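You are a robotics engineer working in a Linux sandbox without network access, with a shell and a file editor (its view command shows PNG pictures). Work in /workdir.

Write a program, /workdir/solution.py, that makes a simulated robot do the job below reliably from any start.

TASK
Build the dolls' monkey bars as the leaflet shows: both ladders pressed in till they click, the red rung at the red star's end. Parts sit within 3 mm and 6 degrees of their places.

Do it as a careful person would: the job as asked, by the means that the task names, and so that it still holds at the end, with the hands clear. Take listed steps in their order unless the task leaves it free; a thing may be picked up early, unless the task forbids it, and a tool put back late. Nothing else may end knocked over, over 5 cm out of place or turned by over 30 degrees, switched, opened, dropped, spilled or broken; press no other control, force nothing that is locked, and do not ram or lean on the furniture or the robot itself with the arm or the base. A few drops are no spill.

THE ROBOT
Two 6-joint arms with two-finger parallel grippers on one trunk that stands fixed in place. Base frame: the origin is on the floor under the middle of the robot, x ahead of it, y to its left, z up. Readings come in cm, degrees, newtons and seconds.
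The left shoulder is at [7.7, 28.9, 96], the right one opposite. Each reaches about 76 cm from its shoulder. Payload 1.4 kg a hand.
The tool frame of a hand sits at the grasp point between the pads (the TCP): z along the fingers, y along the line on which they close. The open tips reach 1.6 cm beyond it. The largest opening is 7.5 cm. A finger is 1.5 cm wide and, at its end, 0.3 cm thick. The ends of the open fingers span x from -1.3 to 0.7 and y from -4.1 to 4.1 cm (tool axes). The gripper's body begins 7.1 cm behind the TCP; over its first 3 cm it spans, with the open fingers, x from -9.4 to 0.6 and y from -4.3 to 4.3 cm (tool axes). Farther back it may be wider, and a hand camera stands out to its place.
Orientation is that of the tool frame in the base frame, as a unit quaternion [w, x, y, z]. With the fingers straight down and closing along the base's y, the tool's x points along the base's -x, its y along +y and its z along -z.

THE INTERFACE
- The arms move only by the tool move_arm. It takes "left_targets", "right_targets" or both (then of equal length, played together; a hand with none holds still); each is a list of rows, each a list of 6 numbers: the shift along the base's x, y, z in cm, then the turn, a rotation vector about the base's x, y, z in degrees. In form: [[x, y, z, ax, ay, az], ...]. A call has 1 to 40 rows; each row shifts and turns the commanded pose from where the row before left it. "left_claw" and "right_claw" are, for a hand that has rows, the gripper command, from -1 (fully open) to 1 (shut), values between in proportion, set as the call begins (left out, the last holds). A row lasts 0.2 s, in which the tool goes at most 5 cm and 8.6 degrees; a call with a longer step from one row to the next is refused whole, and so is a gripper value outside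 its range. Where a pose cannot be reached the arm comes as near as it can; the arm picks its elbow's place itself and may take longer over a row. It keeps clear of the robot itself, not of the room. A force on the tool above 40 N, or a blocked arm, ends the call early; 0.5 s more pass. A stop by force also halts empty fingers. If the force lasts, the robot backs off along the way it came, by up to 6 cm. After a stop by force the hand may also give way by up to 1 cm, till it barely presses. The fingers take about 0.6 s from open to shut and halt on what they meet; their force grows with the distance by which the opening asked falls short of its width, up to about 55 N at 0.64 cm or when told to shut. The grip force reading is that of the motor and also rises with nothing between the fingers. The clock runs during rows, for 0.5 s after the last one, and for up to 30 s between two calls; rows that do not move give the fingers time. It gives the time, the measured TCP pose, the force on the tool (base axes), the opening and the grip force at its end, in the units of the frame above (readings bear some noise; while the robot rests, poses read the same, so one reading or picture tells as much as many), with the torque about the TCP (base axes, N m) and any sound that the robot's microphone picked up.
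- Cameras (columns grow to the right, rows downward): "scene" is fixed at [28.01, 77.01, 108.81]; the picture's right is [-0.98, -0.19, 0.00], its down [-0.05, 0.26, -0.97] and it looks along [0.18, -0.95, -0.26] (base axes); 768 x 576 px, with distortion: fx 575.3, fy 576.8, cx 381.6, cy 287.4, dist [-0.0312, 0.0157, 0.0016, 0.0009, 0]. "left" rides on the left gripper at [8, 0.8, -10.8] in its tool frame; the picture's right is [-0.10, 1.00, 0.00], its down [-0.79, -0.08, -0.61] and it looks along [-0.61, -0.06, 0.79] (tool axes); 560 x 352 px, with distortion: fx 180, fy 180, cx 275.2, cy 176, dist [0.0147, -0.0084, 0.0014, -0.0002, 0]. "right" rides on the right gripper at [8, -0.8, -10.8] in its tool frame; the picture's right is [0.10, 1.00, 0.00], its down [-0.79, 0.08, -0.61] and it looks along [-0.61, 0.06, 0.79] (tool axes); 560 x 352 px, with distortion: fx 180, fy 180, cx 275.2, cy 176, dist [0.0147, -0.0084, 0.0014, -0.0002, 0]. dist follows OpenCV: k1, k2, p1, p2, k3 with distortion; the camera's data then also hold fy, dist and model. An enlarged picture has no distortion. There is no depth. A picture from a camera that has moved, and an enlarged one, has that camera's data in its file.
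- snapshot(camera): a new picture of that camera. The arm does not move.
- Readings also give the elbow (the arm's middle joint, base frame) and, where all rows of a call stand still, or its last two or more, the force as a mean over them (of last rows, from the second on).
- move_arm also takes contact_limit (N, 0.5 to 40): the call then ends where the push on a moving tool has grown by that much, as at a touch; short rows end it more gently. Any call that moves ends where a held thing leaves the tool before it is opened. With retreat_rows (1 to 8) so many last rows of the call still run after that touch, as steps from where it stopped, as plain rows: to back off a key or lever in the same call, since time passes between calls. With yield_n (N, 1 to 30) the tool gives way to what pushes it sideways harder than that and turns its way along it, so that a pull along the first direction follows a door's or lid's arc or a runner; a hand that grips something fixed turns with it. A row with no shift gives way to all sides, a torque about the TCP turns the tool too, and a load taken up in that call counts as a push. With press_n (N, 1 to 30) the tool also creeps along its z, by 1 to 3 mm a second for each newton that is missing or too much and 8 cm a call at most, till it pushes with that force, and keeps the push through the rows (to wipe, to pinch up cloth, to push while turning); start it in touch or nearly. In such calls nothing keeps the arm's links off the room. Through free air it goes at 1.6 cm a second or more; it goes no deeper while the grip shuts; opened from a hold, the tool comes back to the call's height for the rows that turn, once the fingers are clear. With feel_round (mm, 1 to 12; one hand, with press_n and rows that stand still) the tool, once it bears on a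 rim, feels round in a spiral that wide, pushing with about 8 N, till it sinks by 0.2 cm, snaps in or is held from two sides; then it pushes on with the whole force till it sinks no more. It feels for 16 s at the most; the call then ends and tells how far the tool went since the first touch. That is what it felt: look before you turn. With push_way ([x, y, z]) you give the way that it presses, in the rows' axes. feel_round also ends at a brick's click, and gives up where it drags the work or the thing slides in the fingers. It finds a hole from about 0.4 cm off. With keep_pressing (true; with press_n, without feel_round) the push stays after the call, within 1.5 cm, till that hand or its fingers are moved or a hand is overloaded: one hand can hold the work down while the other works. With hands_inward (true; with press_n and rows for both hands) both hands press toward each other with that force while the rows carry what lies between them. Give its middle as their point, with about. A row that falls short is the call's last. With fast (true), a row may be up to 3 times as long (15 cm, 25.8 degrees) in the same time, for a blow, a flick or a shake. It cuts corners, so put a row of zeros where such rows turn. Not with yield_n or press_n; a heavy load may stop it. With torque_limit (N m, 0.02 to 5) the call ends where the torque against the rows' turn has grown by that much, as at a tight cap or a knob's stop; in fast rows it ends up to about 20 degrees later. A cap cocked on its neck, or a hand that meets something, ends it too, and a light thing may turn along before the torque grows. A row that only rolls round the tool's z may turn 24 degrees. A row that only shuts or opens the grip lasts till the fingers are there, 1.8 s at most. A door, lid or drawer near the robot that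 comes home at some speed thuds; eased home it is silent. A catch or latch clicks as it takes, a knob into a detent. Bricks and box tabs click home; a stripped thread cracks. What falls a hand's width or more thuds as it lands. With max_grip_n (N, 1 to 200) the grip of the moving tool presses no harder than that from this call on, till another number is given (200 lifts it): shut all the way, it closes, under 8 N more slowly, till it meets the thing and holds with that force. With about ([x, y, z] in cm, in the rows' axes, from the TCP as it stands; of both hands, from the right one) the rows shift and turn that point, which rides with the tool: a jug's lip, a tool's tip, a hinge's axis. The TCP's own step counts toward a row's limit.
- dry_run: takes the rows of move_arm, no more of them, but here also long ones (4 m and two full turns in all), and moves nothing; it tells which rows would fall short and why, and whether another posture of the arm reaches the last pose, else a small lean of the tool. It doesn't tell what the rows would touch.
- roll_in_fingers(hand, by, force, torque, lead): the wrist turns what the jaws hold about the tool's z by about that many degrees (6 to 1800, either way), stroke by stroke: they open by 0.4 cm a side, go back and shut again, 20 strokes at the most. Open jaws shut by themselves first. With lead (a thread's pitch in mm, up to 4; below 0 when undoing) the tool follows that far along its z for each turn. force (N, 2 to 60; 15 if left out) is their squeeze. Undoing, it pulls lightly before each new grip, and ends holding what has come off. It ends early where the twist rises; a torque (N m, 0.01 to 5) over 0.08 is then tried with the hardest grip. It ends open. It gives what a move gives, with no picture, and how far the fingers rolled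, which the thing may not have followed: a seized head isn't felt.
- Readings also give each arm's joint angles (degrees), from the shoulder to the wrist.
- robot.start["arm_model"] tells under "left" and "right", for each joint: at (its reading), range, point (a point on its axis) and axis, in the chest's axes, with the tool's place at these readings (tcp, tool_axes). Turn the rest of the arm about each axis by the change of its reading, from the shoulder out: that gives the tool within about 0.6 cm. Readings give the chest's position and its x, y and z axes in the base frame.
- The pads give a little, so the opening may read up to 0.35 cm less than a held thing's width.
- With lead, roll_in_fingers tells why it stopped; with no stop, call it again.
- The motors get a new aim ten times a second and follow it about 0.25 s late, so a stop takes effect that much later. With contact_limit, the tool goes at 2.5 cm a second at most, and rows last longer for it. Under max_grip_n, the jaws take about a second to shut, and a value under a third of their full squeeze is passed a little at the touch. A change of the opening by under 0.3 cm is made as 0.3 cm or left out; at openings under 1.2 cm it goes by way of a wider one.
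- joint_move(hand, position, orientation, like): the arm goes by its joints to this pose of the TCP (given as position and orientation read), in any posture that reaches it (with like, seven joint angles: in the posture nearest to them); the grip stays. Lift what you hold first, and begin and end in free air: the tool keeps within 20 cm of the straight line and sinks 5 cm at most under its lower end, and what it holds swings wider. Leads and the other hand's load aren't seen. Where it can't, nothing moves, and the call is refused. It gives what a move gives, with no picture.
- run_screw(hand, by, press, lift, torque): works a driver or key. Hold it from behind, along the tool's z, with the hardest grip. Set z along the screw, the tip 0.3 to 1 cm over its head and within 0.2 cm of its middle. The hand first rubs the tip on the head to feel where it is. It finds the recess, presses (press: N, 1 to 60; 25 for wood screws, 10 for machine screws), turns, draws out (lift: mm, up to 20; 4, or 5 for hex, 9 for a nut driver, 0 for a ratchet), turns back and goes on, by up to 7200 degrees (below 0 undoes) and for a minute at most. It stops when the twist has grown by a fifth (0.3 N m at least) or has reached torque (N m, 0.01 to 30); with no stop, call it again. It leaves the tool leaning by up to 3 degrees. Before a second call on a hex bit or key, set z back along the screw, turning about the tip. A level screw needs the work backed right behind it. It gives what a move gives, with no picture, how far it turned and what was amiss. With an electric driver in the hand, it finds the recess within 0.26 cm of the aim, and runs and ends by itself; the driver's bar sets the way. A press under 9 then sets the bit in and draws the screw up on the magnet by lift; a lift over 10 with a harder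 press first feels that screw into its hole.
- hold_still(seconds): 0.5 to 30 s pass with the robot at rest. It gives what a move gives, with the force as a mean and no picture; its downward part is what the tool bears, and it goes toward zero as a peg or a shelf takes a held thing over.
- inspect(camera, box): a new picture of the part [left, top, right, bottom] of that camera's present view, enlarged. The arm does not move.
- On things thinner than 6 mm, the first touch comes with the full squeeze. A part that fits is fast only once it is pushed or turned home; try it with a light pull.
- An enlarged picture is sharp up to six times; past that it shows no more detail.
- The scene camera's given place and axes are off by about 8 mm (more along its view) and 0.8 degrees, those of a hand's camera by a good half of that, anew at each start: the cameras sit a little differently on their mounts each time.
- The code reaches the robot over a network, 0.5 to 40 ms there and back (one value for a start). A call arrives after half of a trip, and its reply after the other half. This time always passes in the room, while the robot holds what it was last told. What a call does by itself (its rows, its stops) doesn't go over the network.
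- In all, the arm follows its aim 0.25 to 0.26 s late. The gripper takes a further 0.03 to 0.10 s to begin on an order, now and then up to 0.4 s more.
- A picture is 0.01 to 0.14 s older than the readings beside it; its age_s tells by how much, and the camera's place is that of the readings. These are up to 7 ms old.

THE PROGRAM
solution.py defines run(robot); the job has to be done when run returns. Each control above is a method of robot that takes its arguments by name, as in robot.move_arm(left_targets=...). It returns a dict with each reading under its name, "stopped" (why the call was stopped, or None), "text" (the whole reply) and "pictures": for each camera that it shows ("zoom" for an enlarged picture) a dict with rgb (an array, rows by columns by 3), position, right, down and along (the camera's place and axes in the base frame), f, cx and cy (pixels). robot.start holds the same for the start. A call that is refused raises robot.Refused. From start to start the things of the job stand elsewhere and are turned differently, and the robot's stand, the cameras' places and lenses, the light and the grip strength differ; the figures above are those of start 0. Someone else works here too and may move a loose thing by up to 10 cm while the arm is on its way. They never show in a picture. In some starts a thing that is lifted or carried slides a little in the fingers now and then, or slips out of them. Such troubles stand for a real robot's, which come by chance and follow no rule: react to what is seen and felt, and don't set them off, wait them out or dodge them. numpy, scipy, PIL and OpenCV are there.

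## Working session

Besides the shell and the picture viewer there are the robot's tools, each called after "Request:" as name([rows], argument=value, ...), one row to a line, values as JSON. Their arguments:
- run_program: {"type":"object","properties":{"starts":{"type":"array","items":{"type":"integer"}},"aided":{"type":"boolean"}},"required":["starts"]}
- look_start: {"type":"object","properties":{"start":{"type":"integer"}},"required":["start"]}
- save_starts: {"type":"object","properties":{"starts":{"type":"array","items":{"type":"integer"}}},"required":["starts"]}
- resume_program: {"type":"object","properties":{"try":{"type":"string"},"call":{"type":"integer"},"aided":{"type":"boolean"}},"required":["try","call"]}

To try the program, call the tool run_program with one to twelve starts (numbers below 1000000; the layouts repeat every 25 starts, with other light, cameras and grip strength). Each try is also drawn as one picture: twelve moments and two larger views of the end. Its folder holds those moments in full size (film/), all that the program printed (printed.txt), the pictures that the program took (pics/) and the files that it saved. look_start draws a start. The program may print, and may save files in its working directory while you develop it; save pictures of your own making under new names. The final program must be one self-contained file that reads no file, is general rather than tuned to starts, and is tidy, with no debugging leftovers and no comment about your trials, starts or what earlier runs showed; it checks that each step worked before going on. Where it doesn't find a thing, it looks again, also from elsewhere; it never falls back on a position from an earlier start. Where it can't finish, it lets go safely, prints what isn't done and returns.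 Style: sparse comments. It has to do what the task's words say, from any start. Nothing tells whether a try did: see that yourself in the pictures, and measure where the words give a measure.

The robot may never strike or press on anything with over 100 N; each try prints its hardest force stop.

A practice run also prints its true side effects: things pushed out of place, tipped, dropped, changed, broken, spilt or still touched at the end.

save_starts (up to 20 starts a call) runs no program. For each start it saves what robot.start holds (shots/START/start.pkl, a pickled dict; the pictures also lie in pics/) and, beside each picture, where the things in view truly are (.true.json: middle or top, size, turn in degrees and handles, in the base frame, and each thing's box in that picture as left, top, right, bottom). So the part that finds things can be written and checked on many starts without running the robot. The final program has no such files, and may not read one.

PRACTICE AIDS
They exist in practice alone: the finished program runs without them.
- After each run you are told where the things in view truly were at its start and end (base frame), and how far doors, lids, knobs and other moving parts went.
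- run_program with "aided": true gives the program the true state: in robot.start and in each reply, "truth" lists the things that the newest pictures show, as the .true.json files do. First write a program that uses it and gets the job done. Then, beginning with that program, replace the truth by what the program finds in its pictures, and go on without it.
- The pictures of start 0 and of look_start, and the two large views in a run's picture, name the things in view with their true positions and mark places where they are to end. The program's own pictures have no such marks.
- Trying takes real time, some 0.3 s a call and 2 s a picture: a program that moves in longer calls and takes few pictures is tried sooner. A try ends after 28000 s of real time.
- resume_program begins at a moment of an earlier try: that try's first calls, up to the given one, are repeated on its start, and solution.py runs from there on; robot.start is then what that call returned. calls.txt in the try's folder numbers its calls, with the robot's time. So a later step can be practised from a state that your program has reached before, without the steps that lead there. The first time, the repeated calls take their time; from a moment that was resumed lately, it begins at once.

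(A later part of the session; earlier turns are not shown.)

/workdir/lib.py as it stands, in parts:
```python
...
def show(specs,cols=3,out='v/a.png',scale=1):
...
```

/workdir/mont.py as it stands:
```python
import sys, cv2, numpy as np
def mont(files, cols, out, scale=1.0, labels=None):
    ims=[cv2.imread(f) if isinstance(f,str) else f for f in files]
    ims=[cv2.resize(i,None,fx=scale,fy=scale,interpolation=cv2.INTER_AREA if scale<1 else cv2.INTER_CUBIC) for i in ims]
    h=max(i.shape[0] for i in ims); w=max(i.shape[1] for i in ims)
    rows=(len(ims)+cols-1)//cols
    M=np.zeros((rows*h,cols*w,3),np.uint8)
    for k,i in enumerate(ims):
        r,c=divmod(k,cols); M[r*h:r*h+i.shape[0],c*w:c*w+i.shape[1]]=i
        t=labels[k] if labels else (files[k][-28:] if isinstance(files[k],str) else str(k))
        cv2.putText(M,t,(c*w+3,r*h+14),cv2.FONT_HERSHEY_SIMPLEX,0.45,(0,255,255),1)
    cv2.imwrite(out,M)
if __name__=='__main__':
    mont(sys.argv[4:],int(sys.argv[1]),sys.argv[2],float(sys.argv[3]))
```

Request:
run_program(starts=[26,27,28,29,30,31,32,33,37,41,42,44])

```text
start 26: the program ran to its end; ended at 535 s after 541 calls; force stops 0; side effects: none; picture: runs/025_start26/film.png
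truly, at the start (base frame, cm): notched rail middle [51.3, 16.6, 74.9], turned 74.0 degrees; notched rail middle [38.2, -6.9, 74.9], turned 15.0 degrees; red rung middle [49.0, -31.7, 75.6], turned -77.0 degrees; orange rung middle [46.1, -18.9, 75.6], turned -77.0 degrees; yellow rung middle [50.0, -36.1, 75.6], turned -77.0 degrees; green rung middle [47.0, -23.2, 75.6], turned -77.0 degrees; blue rung middle [48.0, -27.5, 75.6], turned -77.0 degrees; end ladder middle [67.1, 29.2, 82.6], turned -114.0 degrees; end ladder middle [64.4, 23.0, 82.6], turned -114.0 degrees; rung holder middle [48.0, -27.4, 75.0], turned -77.0 degrees
truly, at the end (base frame, cm): notched rail middle [53.8, 0.0, 90.1], turned 90.0 degrees; notched rail middle [59.8, 0.0, 90.1], turned 90.0 degrees; red rung middle [56.7, 6.8, 90.4], turned -89.0 degrees; orange rung middle [56.9, 3.4, 90.4], turned -90.0 degrees; yellow rung middle [56.7, 0.0, 90.4], turned -89.0 degrees; green rung middle [56.9, -3.4, 90.4], turned -90.0 degrees; blue rung middle [56.8, -6.8, 90.4], turned -89.0 degrees; end ladder middle [56.8, -10.2, 83.2], turned -90.0 degrees; end ladder middle [56.8, 10.2, 83.2], turned -90.0 degrees; rung holder middle [48.0, -27.5, 75.0], turned -77.0 degrees; tower roof middle [50.3, 53.5, 76.9], turned -93.0 degrees; tower post middle [62.0, 50.0, 79.2], turned -90.0 degrees
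Done.
time 629

start 27: the program ran to its end; ended at 545 s after 548 calls; force stops 0; side effects: none; picture: runs/025_start27/film.png
truly, at the start (base frame, cm): notched rail middle [47.9, 5.9, 74.9], turned -108.0 degrees; notched rail middle [67.1, 8.4, 74.9], turned -90.0 degrees; red rung middle [53.3, -30.2, 75.6], turned -60.0 degrees; orange rung middle [46.9, -18.9, 75.6], turned -60.0 degrees; yellow rung middle [55.5, -34.2, 75.6], turned -60.0 degrees; green rung middle [49.0, -22.7, 75.6], turned -60.0 degrees; blue rung middle [51.2, -26.5, 75.6], turned -60.0 degrees; end ladder middle [50.7, 28.4, 82.6], turned -95.0 degrees; end ladder middle [50.1, 21.7, 82.6], turned -95.0 degrees; tower roof middle [50.3, 53.5, 76.9], turned -93.0 degrees; ladder holder middle [50.4, 25.1, 74.9], turned -95.0 degrees; tower post middle [62.0, 50.0, 79.2], turned -90.0 degrees; tower post middle [62.0, 56.0, 79.2], turned -90.0 degrees; rung holder middle [51.2, -26.5, 75.0], turned -60.0 degrees; tower post middle [67.6, 50.0, 79.2], turned -90.0 degrees; post holder middle [64.8, 53.0, 74.8], turned -90.0 degrees
truly, at the end (base frame, cm): notched rail middle [59.9, 0.0, 90.1], turned -90.0 degrees; notched rail middle [53.8, 0.0, 90.1], turned -90.0 degrees; red rung middle [56.8, 6.8, 90.4], turned -90.0 degrees; orange rung middle [56.8, 3.5, 90.4], turned -90.0 degrees; yellow rung middle [56.7, 0.0, 90.4], turned -90.0 degrees; green rung middle [56.8, -3.4, 90.4], turned -90.0 degrees; blue rung middle [56.8, -6.8, 90.4], turned -90.0 degrees; end ladder middle [56.8, 10.2, 83.2], turned -90.0 degrees; end ladder middle [56.8, -10.2, 83.2], turned -90.0 degrees; ladder holder middle [50.3, 25.0, 74.9], turned -95.0 degrees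; rung holder middle [51.1, -26.3, 75.0], turned -60.0 degrees; tower roof middle [50.3, 53.5, 76.9], turned -93.0 degrees; tower post middle [62.0, 50.0, 79.2], turned -90.0 degrees
Done.
time 610

start 28: the program ran to its end; ended at 546 s after 539 calls; force stops 0; side effects: none; picture: runs/025_start28/film.png
truly, at the start (base frame, cm): notched rail middle [37.7, 21.5, 74.9], turned 9.0 degrees; notched rail middle [64.8, -8.6, 74.9], turned -89.0 degrees; red rung middle [48.1, -33.9, 75.6], turned -103.0 degrees; orange rung middle [50.9, -21.2, 75.6], turned -103.0 degrees; yellow rung middle [47.1, -38.4, 75.6], turned -103.0 degrees; green rung middle [50.0, -25.5, 75.6], turned -103.0 degrees; blue rung middle [49.0, -29.8, 75.6], turned -103.0 degrees; end ladder middle [54.9, 29.5, 82.6], turned -60.0 degrees; end ladder middle [58.3, 23.6, 82.6], turned -60.0 degrees; rung holder middle [49.0, -29.7, 75.0], turned -103.0 degrees; ladder holder middle [56.6, 26.6, 74.9], turned -60.0 degrees
truly, at the end (base frame, cm): notched rail middle [53.8, 0.0, 90.1], turned -90.0 degrees; notched rail middle [59.9, 0.0, 90.1], turned -90.0 degrees; red rung middle [56.9, 6.9, 90.4], turned -90.0 degrees; orange rung middle [56.9, 3.5, 90.4], turned -90.0 degrees; yellow rung middle [56.8, 0.0, 90.4], turned -90.0 degrees; green rung middle [56.8, -3.3, 90.4], turned -90.0 degrees; blue rung middle [57.0, -6.8, 90.4], turned -90.0 degrees; end ladder middle [56.8, 10.2, 83.2], turned -90.0 degrees; end ladder middle [56.8, -10.2, 83.2], turned -90.0 degrees; rung holder middle [49.0, -29.7, 75.0], turned -102.0 degrees; tower roof middle [50.3, 53.5, 76.9], turned -93.0 degrees; ladder holder middle [56.4, 26.6, 74.9], turned -59.0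 degrees; tower post middle [62.0, 50.0, 79.2], turned -90.0 degrees
Done.
time 627

start 29: the program ran to its end; ended at 541 s after 531 calls; force stops 0; side effects: none; picture: runs/025_start29/film.png
truly, at the start (base frame, cm): notched rail middle [44.0, 19.6, 74.9], turned -60.0 degrees; notched rail middle [34.7, -11.8, 74.9], turned -42.0 degrees; red rung middle [52.9, -34.4, 75.6], turned -114.0 degrees; orange rung middle [58.1, -22.4, 75.6], turned -114.0 degrees; yellow rung middle [51.1, -38.5, 75.6], turned -114.0 degrees; green rung middle [56.4, -26.5, 75.6], turned -114.0 degrees; blue rung middle [54.6, -30.5, 75.6], turned -114.0 degrees; end ladder middle [70.1, 28.8, 82.6], turned -70.0 degrees; end ladder middle [72.4, 22.5, 82.6], turned -70.0 degrees
truly, at the end (base frame, cm): notched rail middle [59.9, -0.1, 90.1], turned -90.0 degrees; notched rail middle [53.9, 0.1, 90.1], turned -90.0 degrees; red rung middle [57.0, 6.8, 90.4], turned -91.0 degrees; orange rung middle [56.8, 3.4, 90.4], turned -91.0 degrees; yellow rung middle [56.9, 0.0, 90.4], turned -91.0 degrees; green rung middle [56.9, -3.4, 90.4], turned -91.0 degrees; blue rung middle [56.9, -6.8, 90.4], turned -92.0 degrees; end ladder middle [56.8, 10.2, 83.2], turned -90.0 degrees; end ladder middle [56.8, -10.2, 83.2], turned -90.0 degrees; tower roof middle [50.3, 53.5, 76.9], turned -93.0 degrees; rung holder middle [54.6, -30.4, 75.0], turned -114.0 degrees; tower post middle [62.0, 50.0, 79.2], turned -90.0 degrees
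Done.
time 629

start 30: the program ran to its end; ended at 870 s after 1187 calls; force stops 1, the hardest at 40 N; side effects: none; picture: runs/025_start30/film.png
truly, at the start (base frame, cm): notched rail middle [44.1, 14.6, 74.9], turned 93.0 degrees; notched rail middle [38.8, -4.1, 74.9], turned -174.0 degrees; red rung middle [48.1, -23.0, 75.6], turned -68.0 degrees; orange rung middle [43.1, -11.0, 75.6], turned -68.0 degrees; yellow rung middle [49.8, -27.2, 75.6], turned -68.0 degrees; green rung middle [44.8, -15.0, 75.6], turned -68.0 degrees; blue rung middle [46.5, -19.1, 75.6], turned -68.0 degrees; end ladder middle [55.0, 31.3, 82.6], turned -91.0 degrees; end ladder middle [54.9, 24.5, 82.6], turned -91.0 degrees; rung holder middle [46.4, -19.0, 75.0], turned -68.0 degrees; tower roof middle [50.3, 53.5, 76.9], turned -93.0 degrees; ladder holder middle [55.0, 27.9, 74.9], turned -91.0 degrees; tower post middle [62.0, 50.0, 79.2], turned -90.0 degrees; tower post middle [62.0, 56.0, 79.2], turned -90.0 degrees; tower post middle [67.6, 50.0, 79.2], turned -90.0 degrees
truly, at the end (base frame, cm): notched rail middle [38.8, 1.0, 74.9], turned 151.0 degrees; notched rail middle [59.9, 0.0, 90.1], turned -90.0 degrees; red rung middle [48.1, -23.0, 75.6], turned -68.0 degrees; orange rung middle [43.1, -11.0, 75.6], turned -68.0 degrees; yellow rung middle [49.8, -27.2, 75.6], turned -68.0 degrees; green rung middle [44.8, -15.0, 75.6], turned -68.0 degrees; blue rung middle [46.5, -19.1, 75.6], turned -68.0 degrees; end ladder middle [56.8, 10.2, 83.2], turned -90.0 degrees; end ladder middle [56.8, -10.2, 83.2], turned -90.0 degrees; rung holder middle [46.4, -19.0, 75.0], turned -68.0 degrees; tower roof middle [50.3, 53.5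, 76.9], turned -93.0 degrees; ladder holder middle [54.8, 27.9, 74.9], turned -92.0 degrees; tower post middle [62.0, 50.0, 79.2], turned -90.0 degrees
rail: the rail does not sit in its place
rail: stopped in row 18 (right hand): the force on the tool passed its limit at 40 N (the readings are from after the stop); the commanded pose is now the measu
rail: the rail is no longer where it was
rail: the rail would not go in
rail: the rail would not go in
rail: the rail would not go in
rail: the rail would not go in
Not done: rail, rail, red rung, orange rung, yellow rung, green rung, blue rung
time 1171

start 31: the program ran to its end; ended at 544 s after 532 calls; force stops 0; side effects: none; picture: runs/025_start31/film.png
truly, at the start (base frame, cm): notched rail middle [68.3, 28.1, 74.9], turned -116.0 degrees; notched rail middle [28.8, 10.0, 74.9], turned 85.0 degrees; red rung middle [43.7, -22.1, 75.6], turned -85.0 degrees; orange rung middle [42.6, -9.0, 75.6], turned -85.0 degrees; yellow rung middle [44.1, -26.6, 75.6], turned -85.0 degrees; green rung middle [43.0, -13.4, 75.6], turned -85.0 degrees; blue rung middle [43.4, -17.8, 75.6], turned -85.0 degrees; end ladder middle [47.0, 26.7, 82.6], turned -79.0 degrees; end ladder middle [48.4, 20.0, 82.6], turned -79.0 degrees; rung holder middle [43.4, -17.7, 75.0], turned -85.0 degrees; ladder holder middle [47.7, 23.3, 74.9], turned -79.0 degrees
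truly, at the end (base frame, cm): notched rail middle [59.8, 0.1, 90.1], turned -90.0 degrees; notched rail middle [53.9, 0.0, 90.1], turned 90.0 degrees; red rung middle [56.9, 6.8, 90.4], turned -89.0 degrees; orange rung middle [56.9, 3.4, 90.4], turned -89.0 degrees; yellow rung middle [56.9, 0.1, 90.4], turned -89.0 degrees; green rung middle [56.8, -3.4, 90.4], turned -90.0 degrees; blue rung middle [56.8, -6.7, 90.4], turned -89.0 degrees; end ladder middle [56.8, 10.2, 83.2], turned -90.0 degrees; end ladder middle [56.8, -10.2, 83.2], turned -90.0 degrees; rung holder middle [43.5, -17.7, 75.0], turned -84.0 degrees; ladder holder middle [47.6, 22.9, 74.9], turned -78.0 degrees; tower roof middle [50.3, 53.5, 76.9], turned -93.0 degrees; tower post middle [62.0, 50.0, 79.2], turned -90.0 degrees
Done.
time 618

start 32: the program ran to its end; ended at 553 s after 567 calls; force stops 0; side effects: none; picture: runs/025_start32/film.png
truly, at the start (base frame, cm): notched rail middle [40.1, 6.7, 74.9], turned 155.0 degrees; notched rail middle [64.6, -10.9, 74.9], turned 80.0 degrees; red rung middle [50.3, -36.1, 75.6], turned -92.0 degrees; orange rung middle [50.8, -23.0, 75.6], turned -92.0 degrees; yellow rung middle [50.2, -40.6, 75.6], turned -92.0 degrees; green rung middle [50.7, -27.4, 75.6], turned -92.0 degrees; blue rung middle [50.5, -31.8, 75.6], turned -92.0 degrees; end ladder middle [61.9, 26.7, 82.6], turned -103.0 degrees; end ladder middle [60.4, 20.1, 82.6], turned -103.0 degrees; rung holder middle [50.5, -31.7, 75.0], turned -92.0 degrees; ladder holder middle [61.2, 23.4, 74.9], turned -103.0 degrees
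truly, at the end (base frame, cm): notched rail middle [59.8, -0.1, 90.1], turned 90.0 degrees; notched rail middle [53.8, 0.0, 90.1], turned 90.0 degrees; red rung middle [56.8, 6.8, 90.4], turned -90.0 degrees; orange rung middle [56.9, 3.3, 90.4], turned -90.0 degrees; yellow rung middle [56.8, 0.0, 90.4], turned -90.0 degrees; green rung middle [56.8, -3.4, 90.4], turned -91.0 degrees; blue rung middle [56.8, -6.9, 90.4], turned -91.0 degrees; end ladder middle [56.8, -10.2, 83.2], turned -90.0 degrees; end ladder middle [56.8, 10.2, 83.2], turned -90.0 degrees; rung holder middle [50.5, -31.8, 75.0], turned -92.0 degrees; tower roof middle [50.3, 53.5, 76.9], turned -93.0 degrees; tower post middle [62.0, 50.0, 79.2], turned -90.0 degrees
Done.
time 623

start 33: the program ran to its end; ended at 548 s after 577 calls; force stops 0; side effects: none; picture: runs/025_start33/film.png
truly, at the start (base frame, cm): notched rail middle [30.4, -1.7, 74.9], turned 88.0 degrees; notched rail middle [44.0, 4.7, 74.9], turned 119.0 degrees; red rung middle [52.7, -40.5, 75.6], turned -89.0 degrees; orange rung middle [52.4, -27.5, 75.6], turned -89.0 degrees; yellow rung middle [52.8, -45.1, 75.6], turned -89.0 degrees; green rung middle [52.5, -31.9, 75.6], turned -89.0 degrees; blue rung middle [52.6, -36.3, 75.6], turned -89.0 degrees; end ladder middle [57.1, 26.5, 82.6], turned -118.0 degrees; end ladder middle [53.9, 20.5, 82.6], turned -118.0 degrees; ladder holder middle [55.5, 23.5, 74.9], turned -118.0 degrees
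truly, at the end (base frame, cm): notched rail middle [53.8, -5.1, 90.1], turned 90.0 degrees; notched rail middle [59.8, -5.1, 90.1], turned 90.0 degrees; red rung middle [56.9, 1.7, 90.4], turned -90.0 degrees; orange rung middle [56.8, -1.6, 90.4], turned -90.0 degrees; yellow rung middle [56.9, -5.1, 90.4], turned -90.0 degrees; green rung middle [56.9, -8.5, 90.4], turned -90.0 degrees; blue rung middle [56.9, -11.9, 90.4], turned -90.0 degrees; end ladder middle [56.8, -15.2, 83.2], turned -90.0 degrees; end ladder middle [56.8, 5.2, 83.2], turned -90.0 degrees; tower roof middle [50.3, 48.5, 76.9], turned -93.0 degrees; rung holder middle [52.5, -36.3, 75.0], turned -89.0 degrees; ladder holder middle [55.2, 23.5, 74.9], turned -118.0 degrees; tower post middle [62.0, 45.0, 79.2], turned -90.0 degrees; tower post middle [62.0, 51.0, 79.2], turned -90.0 degrees
rail: the rail is no longer where it was
Done.
time 635

start 37: the program ran to its end; ended at 581 s after 632 calls; force stops 0; side effects: none; picture: runs/025_start37/film.png
truly, at the start (base frame, cm): notched rail middle [37.1, 17.4, 74.9], turned -128.0 degrees; notched rail middle [41.5, -17.5, 74.9], turned 106.0 degrees; red rung middle [54.4, -36.4, 75.6], turned -95.0 degrees; orange rung middle [55.6, -23.4, 75.6], turned -95.0 degrees; yellow rung middle [54.0, -41.0, 75.6], turned -95.0 degrees; green rung middle [55.2, -27.8, 75.6], turned -95.0 degrees; blue rung middle [54.8, -32.2, 75.6], turned -95.0 degrees; end ladder middle [56.8, 28.9, 82.6], turned -127.0 degrees; end ladder middle [52.7, 23.4, 82.6], turned -127.0 degrees; ladder holder middle [54.7, 26.2, 74.9], turned -127.0 degrees; rung holder middle [54.8, -32.1, 75.0], turned -95.0 degrees
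truly, at the end (base frame, cm): notched rail middle [53.8, 0.1, 90.1], turned -90.0 degrees; notched rail middle [59.9, 0.1, 90.1], turned 90.0 degrees; red rung middle [56.9, 6.8, 90.4], turned -90.0 degrees; orange rung middle [56.9, 3.4, 90.4], turned -90.0 degrees; yellow rung middle [56.8, 0.0, 90.4], turned -90.0 degrees; green rung middle [56.8, -3.3, 90.4], turned -90.0 degrees; blue rung middle [56.9, -6.8, 90.4], turned -90.0 degrees; end ladder middle [56.8, -10.2, 83.2], turned -90.0 degrees; end ladder middle [56.8, 10.2, 83.2], turned -89.0 degrees; rung holder middle [54.8, -32.2, 75.0], turned -95.0 degrees; tower roof middle [50.3, 53.5, 76.9], turned -93.0 degrees; ladder holder middle [55.1, 26.2, 74.9], turned -121.0 degrees; tower post middle [62.0, 50.0, 79.2], turned -90.0 degrees
Done.
time 716

start 41: the program ran to its end; ended at 632 s after 603 calls; force stops 0; side effects: none; picture: runs/025_start41/film.png
truly, at the start (base frame, cm): notched rail middle [44.8, 4.9, 74.9], turned -152.0 degrees; notched rail middle [68.8, -6.7, 74.9], turned -91.0 degrees; red rung middle [51.8, -23.2, 75.6], turned -85.0 degrees; orange rung middle [50.7, -10.2, 75.6], turned -85.0 degrees; yellow rung middle [52.2, -27.7, 75.6], turned -85.0 degrees; green rung middle [51.1, -14.6, 75.6], turned -85.0 degrees; blue rung middle [51.4, -19.0, 75.6], turned -85.0 degrees; end ladder middle [53.3, 25.4, 82.6], turned -118.0 degrees; end ladder middle [50.1, 19.4, 82.6], turned -118.0 degrees; ladder holder middle [51.7, 22.4, 74.9], turned -118.0 degrees; rung holder middle [51.4, -18.9, 75.0], turned -85.0 degrees
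truly, at the end (base frame, cm): notched rail middle [58.9, 0.0, 90.1], turned -90.0 degrees; notched rail middle [64.9, 0.0, 90.1], turned -90.0 degrees; red rung middle [61.9, 6.8, 90.4], turned -90.0 degrees; orange rung middle [61.9, 3.4, 90.4], turned -90.0 degrees; yellow rung middle [61.9, 0.0, 90.4], turned -90.0 degrees; green rung middle [61.9, -3.5, 90.4], turned -90.0 degrees; blue rung middle [61.9, -6.8, 90.4], turned -90.0 degrees; end ladder middle [61.8, -10.2, 83.2], turned -90.0 degrees; end ladder middle [61.8, 10.2, 83.2], turned -90.0 degrees; rung holder middle [51.4, -19.0, 75.0], turned -85.0 degrees; ladder holder middle [51.7, 22.3, 74.9], turned -117.0 degrees; tower roof middle [55.3, 53.5, 76.9], turned -93.0 degrees
Done.
time 692

start 42: the program ran to its end; ended at 545 s after 555 calls; force stops 0; side effects: none; picture: runs/025_start42/film.png
truly, at the start (base frame, cm): notched rail middle [30.3, 4.1, 74.9], turned -124.0 degrees; notched rail middle [63.9, -10.0, 74.9], turned -100.0 degrees; red rung middle [48.0, -35.8, 75.6], turned -102.0 degrees; orange rung middle [50.8, -23.1, 75.6], turned -102.0 degrees; yellow rung middle [47.0, -40.3, 75.6], turned -102.0 degrees; green rung middle [49.8, -27.4, 75.6], turned -102.0 degrees; blue rung middle [48.9, -31.7, 75.6], turned -102.0 degrees; end ladder middle [62.7, 31.1, 82.6], turned -76.0 degrees; end ladder middle [64.3, 24.5, 82.6], turned -76.0 degrees; rung holder middle [48.9, -31.6, 75.0], turned -102.0 degrees
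truly, at the end (base frame, cm): notched rail middle [53.8, 0.1, 90.1], turned -90.0 degrees; notched rail middle [59.7, 0.1, 90.1], turned 90.0 degrees; red rung middle [56.8, 6.9, 90.4], turned -91.0 degrees; orange rung middle [56.8, 3.4, 90.4], turned -90.0 degrees; yellow rung middle [56.7, 0.0, 90.4], turned -91.0 degrees; green rung middle [56.7, -3.3, 90.4], turned -90.0 degrees; blue rung middle [56.7, -6.7, 90.4], turned -90.0 degrees; end ladder middle [56.8, 10.2, 83.2], turned -90.0 degrees; end ladder middle [56.8, -10.2, 83.2], turned -90.0 degrees; rung holder middle [48.9, -31.6, 75.0], turned -102.0 degrees; tower roof middle [50.3, 53.5, 76.9], turned -93.0 degrees; tower post middle [62.0, 50.0, 79.2], turned -90.0 degrees
Done.
time 631

start 44: the program ran to its end; ended at 549 s after 539 calls; force stops 0; side effects: none; picture: runs/025_start44/film.png
truly, at the start (base frame, cm): notched rail middle [37.3, 2.8, 74.9], turned -101.0 degrees; notched rail middle [39.5, -25.2, 74.9], turned -121.0 degrees; red rung middle [56.2, -41.5, 75.6], turned -86.0 degrees; orange rung middle [55.3, -28.5, 75.6], turned -86.0 degrees; yellow rung middle [56.5, -46.0, 75.6], turned -86.0 degrees; green rung middle [55.6, -32.8, 75.6], turned -86.0 degrees; blue rung middle [55.9, -37.2, 75.6], turned -86.0 degrees; end ladder middle [56.2, 13.5, 82.6], turned -88.0 degrees; end ladder middle [56.5, 6.7, 82.6], turned -88.0 degrees; tower roof middle [50.3, 43.5, 76.9], turned -93.0 degrees; rung holder middle [55.9, -37.2, 75.0], turned -86.0 degrees; tower post middle [62.0, 40.0, 79.2], turned -90.0 degrees; tower post middle [62.0, 46.0, 79.2], turned -90.0 degrees; post holder middle [64.8, 43.0, 74.8], turned -90.0 degrees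; tower post middle [67.6, 40.0, 79.2], turned -90.0 degrees; tower deck middle [44.8, 70.0, 74.4], turned -88.0 degrees
truly, at the end (base frame, cm): notched rail middle [59.8, -10.0, 90.1], turned -90.0 degrees; notched rail middle [53.8, -9.9, 90.1], turned -90.0 degrees; red rung middle [56.8, -3.2, 90.4], turned -90.0 degrees; orange rung middle [56.9, -6.6, 90.4], turned -90.0 degrees; yellow rung middle [56.9, -10.0, 90.4], turned -90.0 degrees; green rung middle [56.9, -13.3, 90.4], turned -90.0 degrees; blue rung middle [56.9, -16.7, 90.4], turned -90.0 degrees; end ladder middle [56.8, -20.2, 83.2], turned -90.0 degrees; end ladder middle [56.8, 0.2, 83.2], turned -90.0 degrees; tower roof middle [50.3, 43.5, 76.9], turned -93.0 degrees; rung holder middle [55.9, -37.2, 75.0], turned -86.0 degrees; tower post middle [62.0, 40.0, 79.2], turned -90.0 degrees; tower post middle [62.0, 46.0, 79.2], turned -90.0 degrees
blue rung: no way was found to bring it there
Done.
time 633
```

View /workdir/runs/025_start30/film.png

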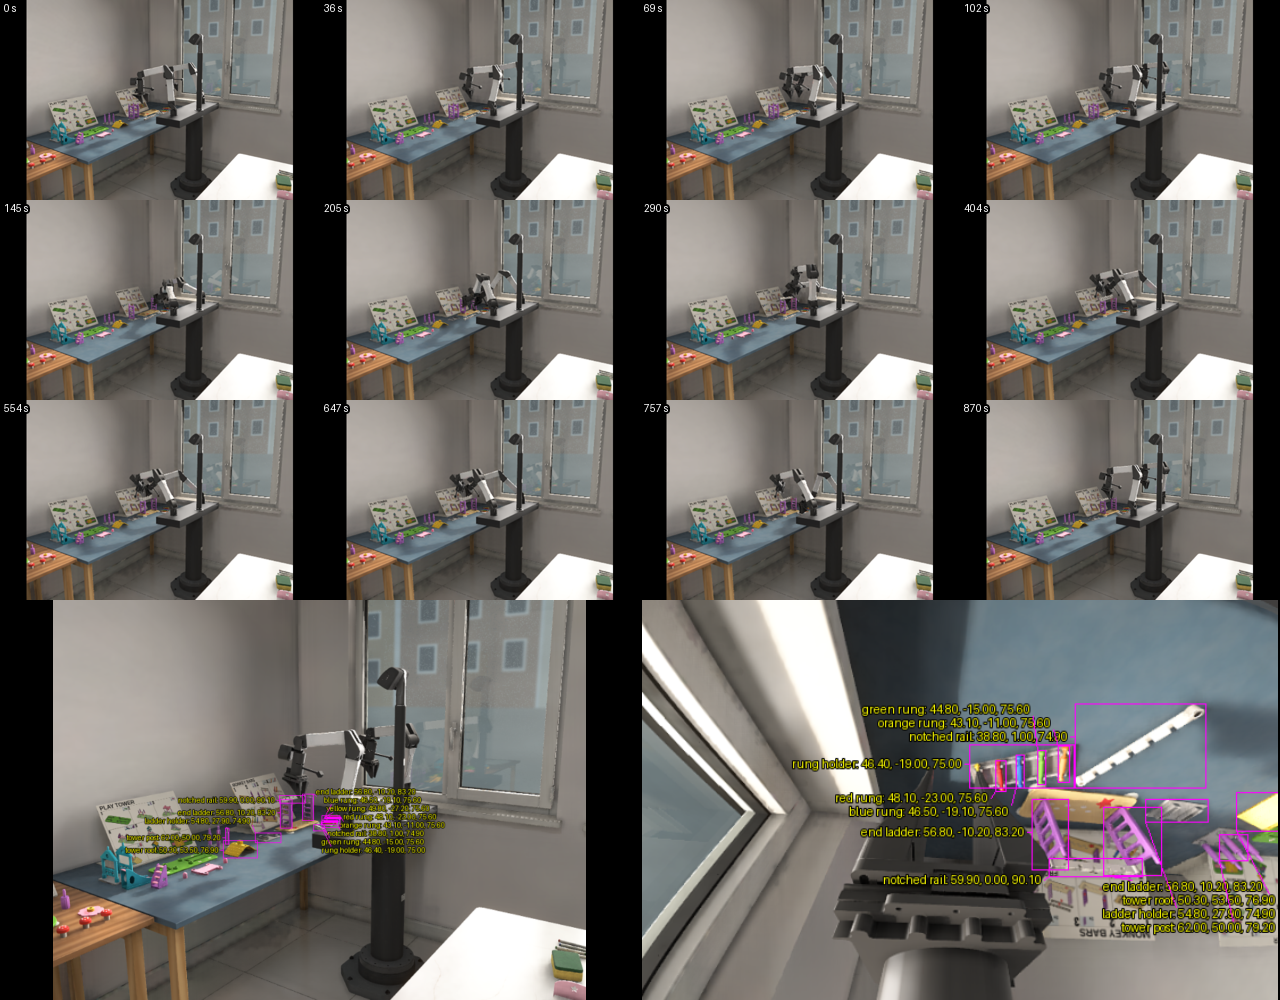

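```bash
cd /workdir; grep -n "^==\|^[a-z]\|!!" runs/025_start30/log.txt | cut -c1-220; cat lib.py
```

```text
19:== t102 c101 ladder left cost 0.3 [-0.8   0.    7.67] lean 62 w 1.2 spin 0 from [54.78 23.18 82.6 ] 
41:   !! 155 ['heard: snap']
43:== t163 c159 ladder left cost 0.3 [-0.8   0.    7.67] lean 62 w 1.2 spin 0 from [55.11 29.98 82.59] 
63:   !! 211 ['heard: snap']
65:== t226 c215 rail left cost 0.2 [1.7  0.78 1.44] lean 50 w 2.6 spin 0 from [37.99 -4.98 74.96] 
81:rail: the rail does not sit in its place
89:== t276 c280 rail right cost 7.0 [-5.79 -1.03  0.  ] lean 44 w 1.8 spin 0 from [ 76.73 -15.73  75.07] ('stopover', array([38. , -6. , 75.9]), 30)
90:   !! 282 ['stopped in row 18 (right hand): the force on the tool passed its limit at 40 N (the readings are from after the stop); the commanded pose is now the measured one']
91:rail: stopped in row 18 (right hand): the force on the tool passed its limit at 40 N (the readings are from after the stop); the commanded pose is now the measured one
92:== t290 c282 rail right cost 7.0 [-5.79 -1.03  0.  ] lean 44 w 1.8 spin 0 from [ 76.73 -15.73  75.07] ('stopover', array([38. , -6. , 75.9]), 30)
94:rail: the rail is no longer where it was
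109:== t317 c314 rail right cost 0.2 [-1.7   0.74  1.48] lean 48 w 2.6 spin 0 from [43.74 13.51 74.9 ] 
166:rail: the rail would not go in
167:== t444 c509 rail right cost 0.2 [-1.7   0.57  1.46] lean 48 w 2.6 spin 0 from [58.94 -1.46 94.74] ('stopover', array([38.  ,  0.  , 75.05]), 150)
169:== t458 c518 rail right cost 0.2 [-1.7   0.74  1.48] lean 48 w 2.6 spin 0 from [37.97  0.16 74.93] 
232:rail: the rail would not go in
233:== t598 c746 rail right cost 0.0 [-1.7   0.63  1.47] lean 48 w 2.6 spin 0 from [58.88 -1.49 94.79] 
300:rail: the rail would not go in
301:== t732 c959 rail right cost 0.2 [-1.69  0.62  1.45] lean 50 w 2.6 spin 0 from [58.96 -1.27 95.76] ('stopover', array([38.  ,  0.  , 75.05]), 150)
303:== t746 c969 rail right cost 0.2 [-1.7   0.74  1.48] lean 48 w 2.6 spin 0 from [38.08  0.29 74.94] 
361:rail: the rail would not go in
364:time 1171
import glob,pickle,time,sys
for f in sorted(glob.glob('/workdir/src/[a-z]_*.py')): exec(compile(open(f).read(),f,'exec'))
from mont import mont
np.set_printoptions(precision=2,suppress=True,linewidth=190)
class FakeRobot:
    def __init__(s,n=0): s.start=pickle.load(open(f'/workdir/shots/{n}/start.pkl','rb'))
def load_survey(f):
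    d=pickle.load(open(f,'rb'));V=[]
    for v in d['views']:
        w=View(v['pic'],Body(None,v['T'],CAMERA_PLAY));w.cover=v['cover'].astype('f4');V.append(w)
    return d,V
def draw(view,bodies,scale=1,screens=()):
    im=np.ascontiguousarray((view.rgb[...,::-1]*255).astype('u1'))
    im=cv2.resize(im,None,fx=scale,fy=scale,interpolation=cv2.INTER_CUBIC)
    for b in bodies:
        s=contour(b,view,[o for o in (*bodies,*screens) if o is not b],4.)
        if len(s)<3: continue
        e=Edges(b,view,s,.1);at=view.project(apply(b.T,e.local))[0]
        for a,h in zip(at,e.hits()): cv2.circle(im,tuple(np.round(((a+.5)*scale-.5)*8).astype(int)),6,(0,255,0) if h else (0,0,255),-1,cv2.LINE_AA,3)
    return im
def mkviews(L,freedom=None,key='T'):
    cams={};V=[]
    for v in L:
        if v['pic']['rgb'].ndim<3:
            v['pic']['rgb']=cv2.imdecode(v['pic']['rgb'],1);x=cv2.imdecode(v['cover'],0)/4.;x[x>63]=1e3;v['cover']=x
        c=cams.setdefault(v[key].tobytes(),Body(None,v[key],CAMERA_PLAY if freedom is None else freedom))
        w=View(v['pic'],c);w.cover=v['cover'].astype('f4');V.append(w)
    return V
def refit(make,P,free,scenes,rounds=(0.4,0.25,0.15,0.1,0.1,0.1)):
    "scenes: list of (bodies to reshape, other bodies, views)"
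    P=dict(P)
    for reach in rounds:
        sh=make(**P);ds=[make(**{**P,k:P[k]+.01}) for k in free];n=len(free);H=np.eye(n)/.3**2;g=np.zeros(n)
        for bodies,others,views in scenes:
            for b in bodies: b.shape=sh
            allb=bodies+others;fit(allb,views,(reach,))
            nodes=allb+list(dict.fromkeys(v.camera for v in views));N=6*len(nodes)+n;I=np.zeros((N,N));p=np.zeros(N)
            sl={x:np.arange(6*k,6*k+6)+n for k,x in enumerate(nodes)}
            for x,at in sl.items(): I[np.ix_(at,at)]=x.freedom;p[at]=x.freedom@gap(x.T,x.anchor)
            for b in allb:
              for v in views:
                s=contour(b,v,[o for o in allb if o is not b],4.)
                if len(s)<3: continue
                e=Edges(b,v,s,reach);w=max(e.reach*.4,e.grain);off,wt,J=e.residuals(w)
                Js=np.array([(J[:,:3]*((d.between(s)-e.local)@b.T[:3,:3].T)).sum(1)/.01 for d in ds]).T if b in bodies else np.zeros((len(s),n))
                car=np.vstack([lever(b.T[:3,3]-v.camera.T[:3,3]),np.eye(6)[3:]]);A=np.hstack([Js,J,-J@car]);at=np.r_[np.arange(n),sl[b],sl[v.camera]]
                wt=wt/(1.5*w)**2;I[np.ix_(at,at)]+=A.T@(A*wt[:,None]);p[at]+=A.T@(off*wt)
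            K=I[:n,n:]@np.linalg.inv(I[n:,n:]);H+=I[:n,:n]-K@I[n:,:n];g+=p[:n]-K@p[n:]
        st=np.linalg.solve(H,g)
        for k,x in zip(free,st): P[k]+=x
        print(reach,' '.join(f'{k}={P[k]:.3f}' for k in free),'share',np.array([b.share for s in scenes for b in s[0]]))
    print('sd',np.sqrt(np.diag(np.linalg.inv(H))).round(3).tolist())
    return P
def load_look(f):
    d=pickle.load(open(f,'rb'));V=mkviews(d['views'])
    B=[]
    for n,T in d['bodies']:
        b=Body({'base':BASE,'ladder':LADDER,'rail':RAIL}.get(n) or rung_shape(n.split()[0] if n.split()[0] in HUES else 'warm'),T,FIXED if n=='base' else play(.3,2));b.name=n;B.append(b)
    return B,V

def show_looks(run,ns,cols=3,out='v/a.png',which=None):
    ims,L=[],[]
    for n in ns:
        B,V=load_look(f'/workdir/runs/{run}/look{n:03d}.pkl')
        for k,v in enumerate(V):
            if which is None or k in which: ims.append(draw(v,B));L.append(f'{n}.{k}')
    mont(ims,cols,out,labels=L)
def show(specs,cols=3,out='v/a.png',scale=1):
    ims,L=[],[]
    for run,name,which in specs:
        f=f'/workdir/runs/{run}/'+(f'look{name:03d}' if isinstance(name,int) else name)+'.pkl'
        B,V=load_look(f);d=pickle.load(open(f,'rb'))
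        if d.get('T') is not None: B=B+[Body(LADDER_PAIR if d['pieces']==20 else {'purple':LADDER,'white':RAIL}.get(d['colour']) or rung_shape(d['colour']),d['T'])]
        for k,v in enumerate(V):
            if which is None or k in which: ims.append(draw(v,B,scale));L.append(f'{run[-7:]} {name}.{k}')
    mont(ims,cols,out,labels=L)
```

```bash
cd /workdir; sed -n '65,125p' runs/025_start30/log.txt | cut -c1-200
```

```text
== t226 c215 rail left cost 0.2 [1.7  0.78 1.44] lean 50 w 2.6 spin 0 from [37.99 -4.98 74.96] 
  16 sight rail s0.96/398 d [-0.03 -0.22 -0.09 -1.32 -1.09  0.36] cams 0.96/398/0.0
  17 sight rail s0.82/356 d [ 0.08  0.09  0.   -0.12  0.08  0.1 ] cams 0.83/356/0.1
   reach [-0.08  0.08 -0.02]
   closed 2.53 [ 0.06 -0.06  0.09 -0.25 -0.18 -0.1 ]
  18 lifted rail s0.95/376 d [ 0.02  0.06 -0.05 -0.05 -1.43  0.11] cams 0.95/376/0.0
  19 aim rail s0.86/1073 d [-0.01 -0.03  0.02 -0.34  1.39 -0.  ] off [-0.46  0.06  3.92 -0.33  0.05  4.02] cams 0.91/1325/0.2 0.87/1679/0.2
  20 aim rail s0.87/1257 d [-0.01 -0.01  0.02  0.15  0.79  0.08] off [-0.34  0.23  2.31 -0.3   0.23  2.44] cams 0.91/1479/0.2 0.88/1737/0.2
   settle 0.426036292695303
  21 aim rail s0.90/1295 d [ 0.01 -0.   -0.01 -0.07  0.09 -0.06] off [-0.1   0.11  2.31 -0.1   0.11  2.36] cams 0.91/1490/0.2 0.91/1804/0.1
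   settle 0.9078134028905039
   down 1.33 [-0.03 -0.05  1.64  0.11 -0.29 -0.01] [ 3.9 -2.6  0.2]
   down 0.67 [ 0.05 -0.02  0.74 -0.13 -0.19 -0.17] [-1.6  1.2  0.9]
   down 0.0 [ 0.06  0.02  0.08 -0.06 -0.09  0.25] [ 1.  -0.6  0.7]
  22 aim rail s0.89/1164 d [ 0.    0.02  0.01  0.14 -0.58  0.04] off [ 0.04  0.02  0.17 -0.06  0.02  0.13] cams 0.91/1296/0.1 0.93/1658/0.2
  23 check rail s0.41/264 d [ 0.01  0.05  0.17 -0.03  0.05  0.14 -0.02  0.05  0.15] cams 0.51/306/0.2 0.85/638/0.1
rail: the rail does not sit in its place
   try white [59.12 -1.35 74.9 ] -0.0 -> [59.12 -1.35 74.9 ] 89 90 2 0.0 0 -0.0
   try white [51.3 -4.3 74.9] 0.24 -> [51.02 -4.52 75.  ] 88 90 2 0.34 254 0.33
   try white [51.3  1.4 74.9] 0.15 -> [50.67  1.16 74.84] 89 180 2 0.16 121 0.15
   try white [ 77.1 -15.7  74.9] 0.64 -> [ 76.73 -15.73  75.07] 3 90 1 0.72 163 0.68
   try white [ 50.7 -10.9  74.9] 0.19 -> [ 50.   -11.06  74.9 ] 88 179 2 0.2 145 0.19
   try white [51.  20.6 74.9] 0.34 -> [51.91 22.36 74.89] 86 1 2 0.4 272 0.38
  search 9 white 9 [ 76.73 -15.73  75.07]
== t276 c280 rail right cost 7.0 [-5.79 -1.03  0.  ] lean 44 w 1.8 spin 0 from [ 76.73 -15.73  75.07] ('stopover', array([38. , -6. , 75.9]), 30)
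   !! 282 ['stopped in row 18 (right hand): the force on the tool passed its limit at 40 N (the readings are from after the stop); the commanded pose is now the measured one']
rail: stopped in row 18 (right hand): the force on the tool passed its limit at 40 N (the readings are from after the stop); the commanded pose is now the measured one
== t290 c282 rail right cost 7.0 [-5.79 -1.03  0.  ] lean 44 w 1.8 spin 0 from [ 76.73 -15.73  75.07] ('stopover', array([38. , -6. , 75.9]), 30)
  24 sight rail s0.75/170 d [ 4.18  0.58 -0.08 -0.23  0.35  0.31] cams 0.75/170/0.1
rail: the rail is no longer where it was
   try white [51.3 -4.3 74.9] 0.11 -> [50.65 -4.51 74.91] 91 180 2 0.13 94 0.11
   try white [51.3  1.1 74.9] 0.21 -> [48.2  -1.02 74.94] 88 90 2 0.38 323 0.37
   try white [77.1 -5.5 74.9] 0.29 -> [79.   -4.31 74.91] 12 89 2 0.45 78 0.4
   try white [73.8 -6.4 74.9] 0.13 -> [73.67 -6.35 74.98] 17 90 2 0.17 32 0.13
   try white [51.  20.6 74.9] 0.34 -> [51.94 22.32 74.9 ] 86 0 2 0.4 272 0.38
  search 10 white 9 None
   try white [ 80.91 -15.15  74.9 ] 0.25 -> [ 87.45 -13.18  74.9 ] 11 2 2 0.35 189 0.33
   try white [51.3 -4.3 74.9] 0.16 -> [50.57 -4.84 74.82] 89 179 1 0.19 70 0.16
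   try white [51.3  1.1 74.9] 0.18 -> [50.58  1.03 74.82] 88 180 2 0.2 138 0.18
   try white [ 50.7 -10.9  74.9] 0.1 -> [ 50.55 -11.03  74.95] 86 90 1 0.13 41 0.1
   try white [ 50.4 -14.2  74.9] 0.12 -> [ 50.43 -14.19  74.88] 87 90 1 0.14 47 0.12
   try white [ 43.5 -23.8  74.9] 0.24 -> [ 42.13 -20.08  74.83] 111 0 1 0.74 195 0.7
   try white [51.  20.9 74.9] 0.3 -> [51.44 21.51 74.89] 87 180 1 0.42 153 0.39
  search 11 white 9 [ 42.13 -20.08  74.83]
== t317 c314 rail right cost 0.2 [-1.7   0.74  1.48] lean 48 w 2.6 spin 0 from [43.74 13.51 74.9 ] 
  25 sight rail s0.96/412 d [-0.04  0.13  0.03  0.41 -0.99  0.04] cams 0.96/412/0.0
  26 sight rail s0.97/413 d [-0.04 -0.01 -0.   -0.18  1.13  0.06] cams 0.97/413/0.0
  27 sight rail s0.94/397 d [ 0.05 -0.05  0.02  0.02  0.41 -0.03] cams 0.94/397/0.0
   reach [0.05 0.   0.04]
   closed 2.53 [ 0.02  0.08 -0.07 -0.09 -0.34 -0.06]
  28 lifted rail s0.88/362 d [ 0.13  0.05 -0.06 -0.08 -0.68 -0.13] cams 0.88/362/0.0
  29 aim rail s0.93/1120 d [-0.02 -0.01  0.01 -0.   -0.09  0.1 ] off [ 0.12 -0.11  4.11  0.13 -0.11  4.06] cams 0.81/1153/0.2 0.82/1579/0.1
  30 aim rail s0.89/1329 d [ 0.    0.01  0.01  0.2  -0.18  0.05] off [-0.32 -0.21  2.71 -0.26 -0.21  2.6 ] cams 0.79/1321/0.3 0.82/1660/0.1
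   settle 0.3378338479705959
  31 aim rail s0.90/1344 d [ 0.01  0.01 -0.01  0.04 -0.   -0.02] off [-0.1   0.    2.31 -0.11  0.    2.4 ] cams 0.81/1316/0.3 0.83/1676/0.1
   settle 0.6717673376364233
   down 1.33 [ 0.1   0.11  1.65  0.21 -0.73  0.03] [-0.4 -0.6  1.3]
   down 0.67 [ 0.13  0.08  1.54  0.17 -0.77 -0.03] [-5.4 -1.7  4.2]
   down 0.0 [ 0.14  0.07  1.47  0.16 -1.31  0.01] [-4.2 -0.1  7.6]
   push 2 [-0.05  0.14  1.41  0.1  -1.5   0.08] [-1.5  0.2  9.4] False
   push 3.5 [-0.05  0.12  1.34  0.15 -1.28  0.14] [-1.8 -1.4  9.2] False
```

```bash
cd /workdir; python3 -c "
from lib import *
show([('025_start30',22,None),('025_start30',23,None),('025_start30','search009',[4,5,6,7])],cols=3)
"
```

```text
(no output)
```

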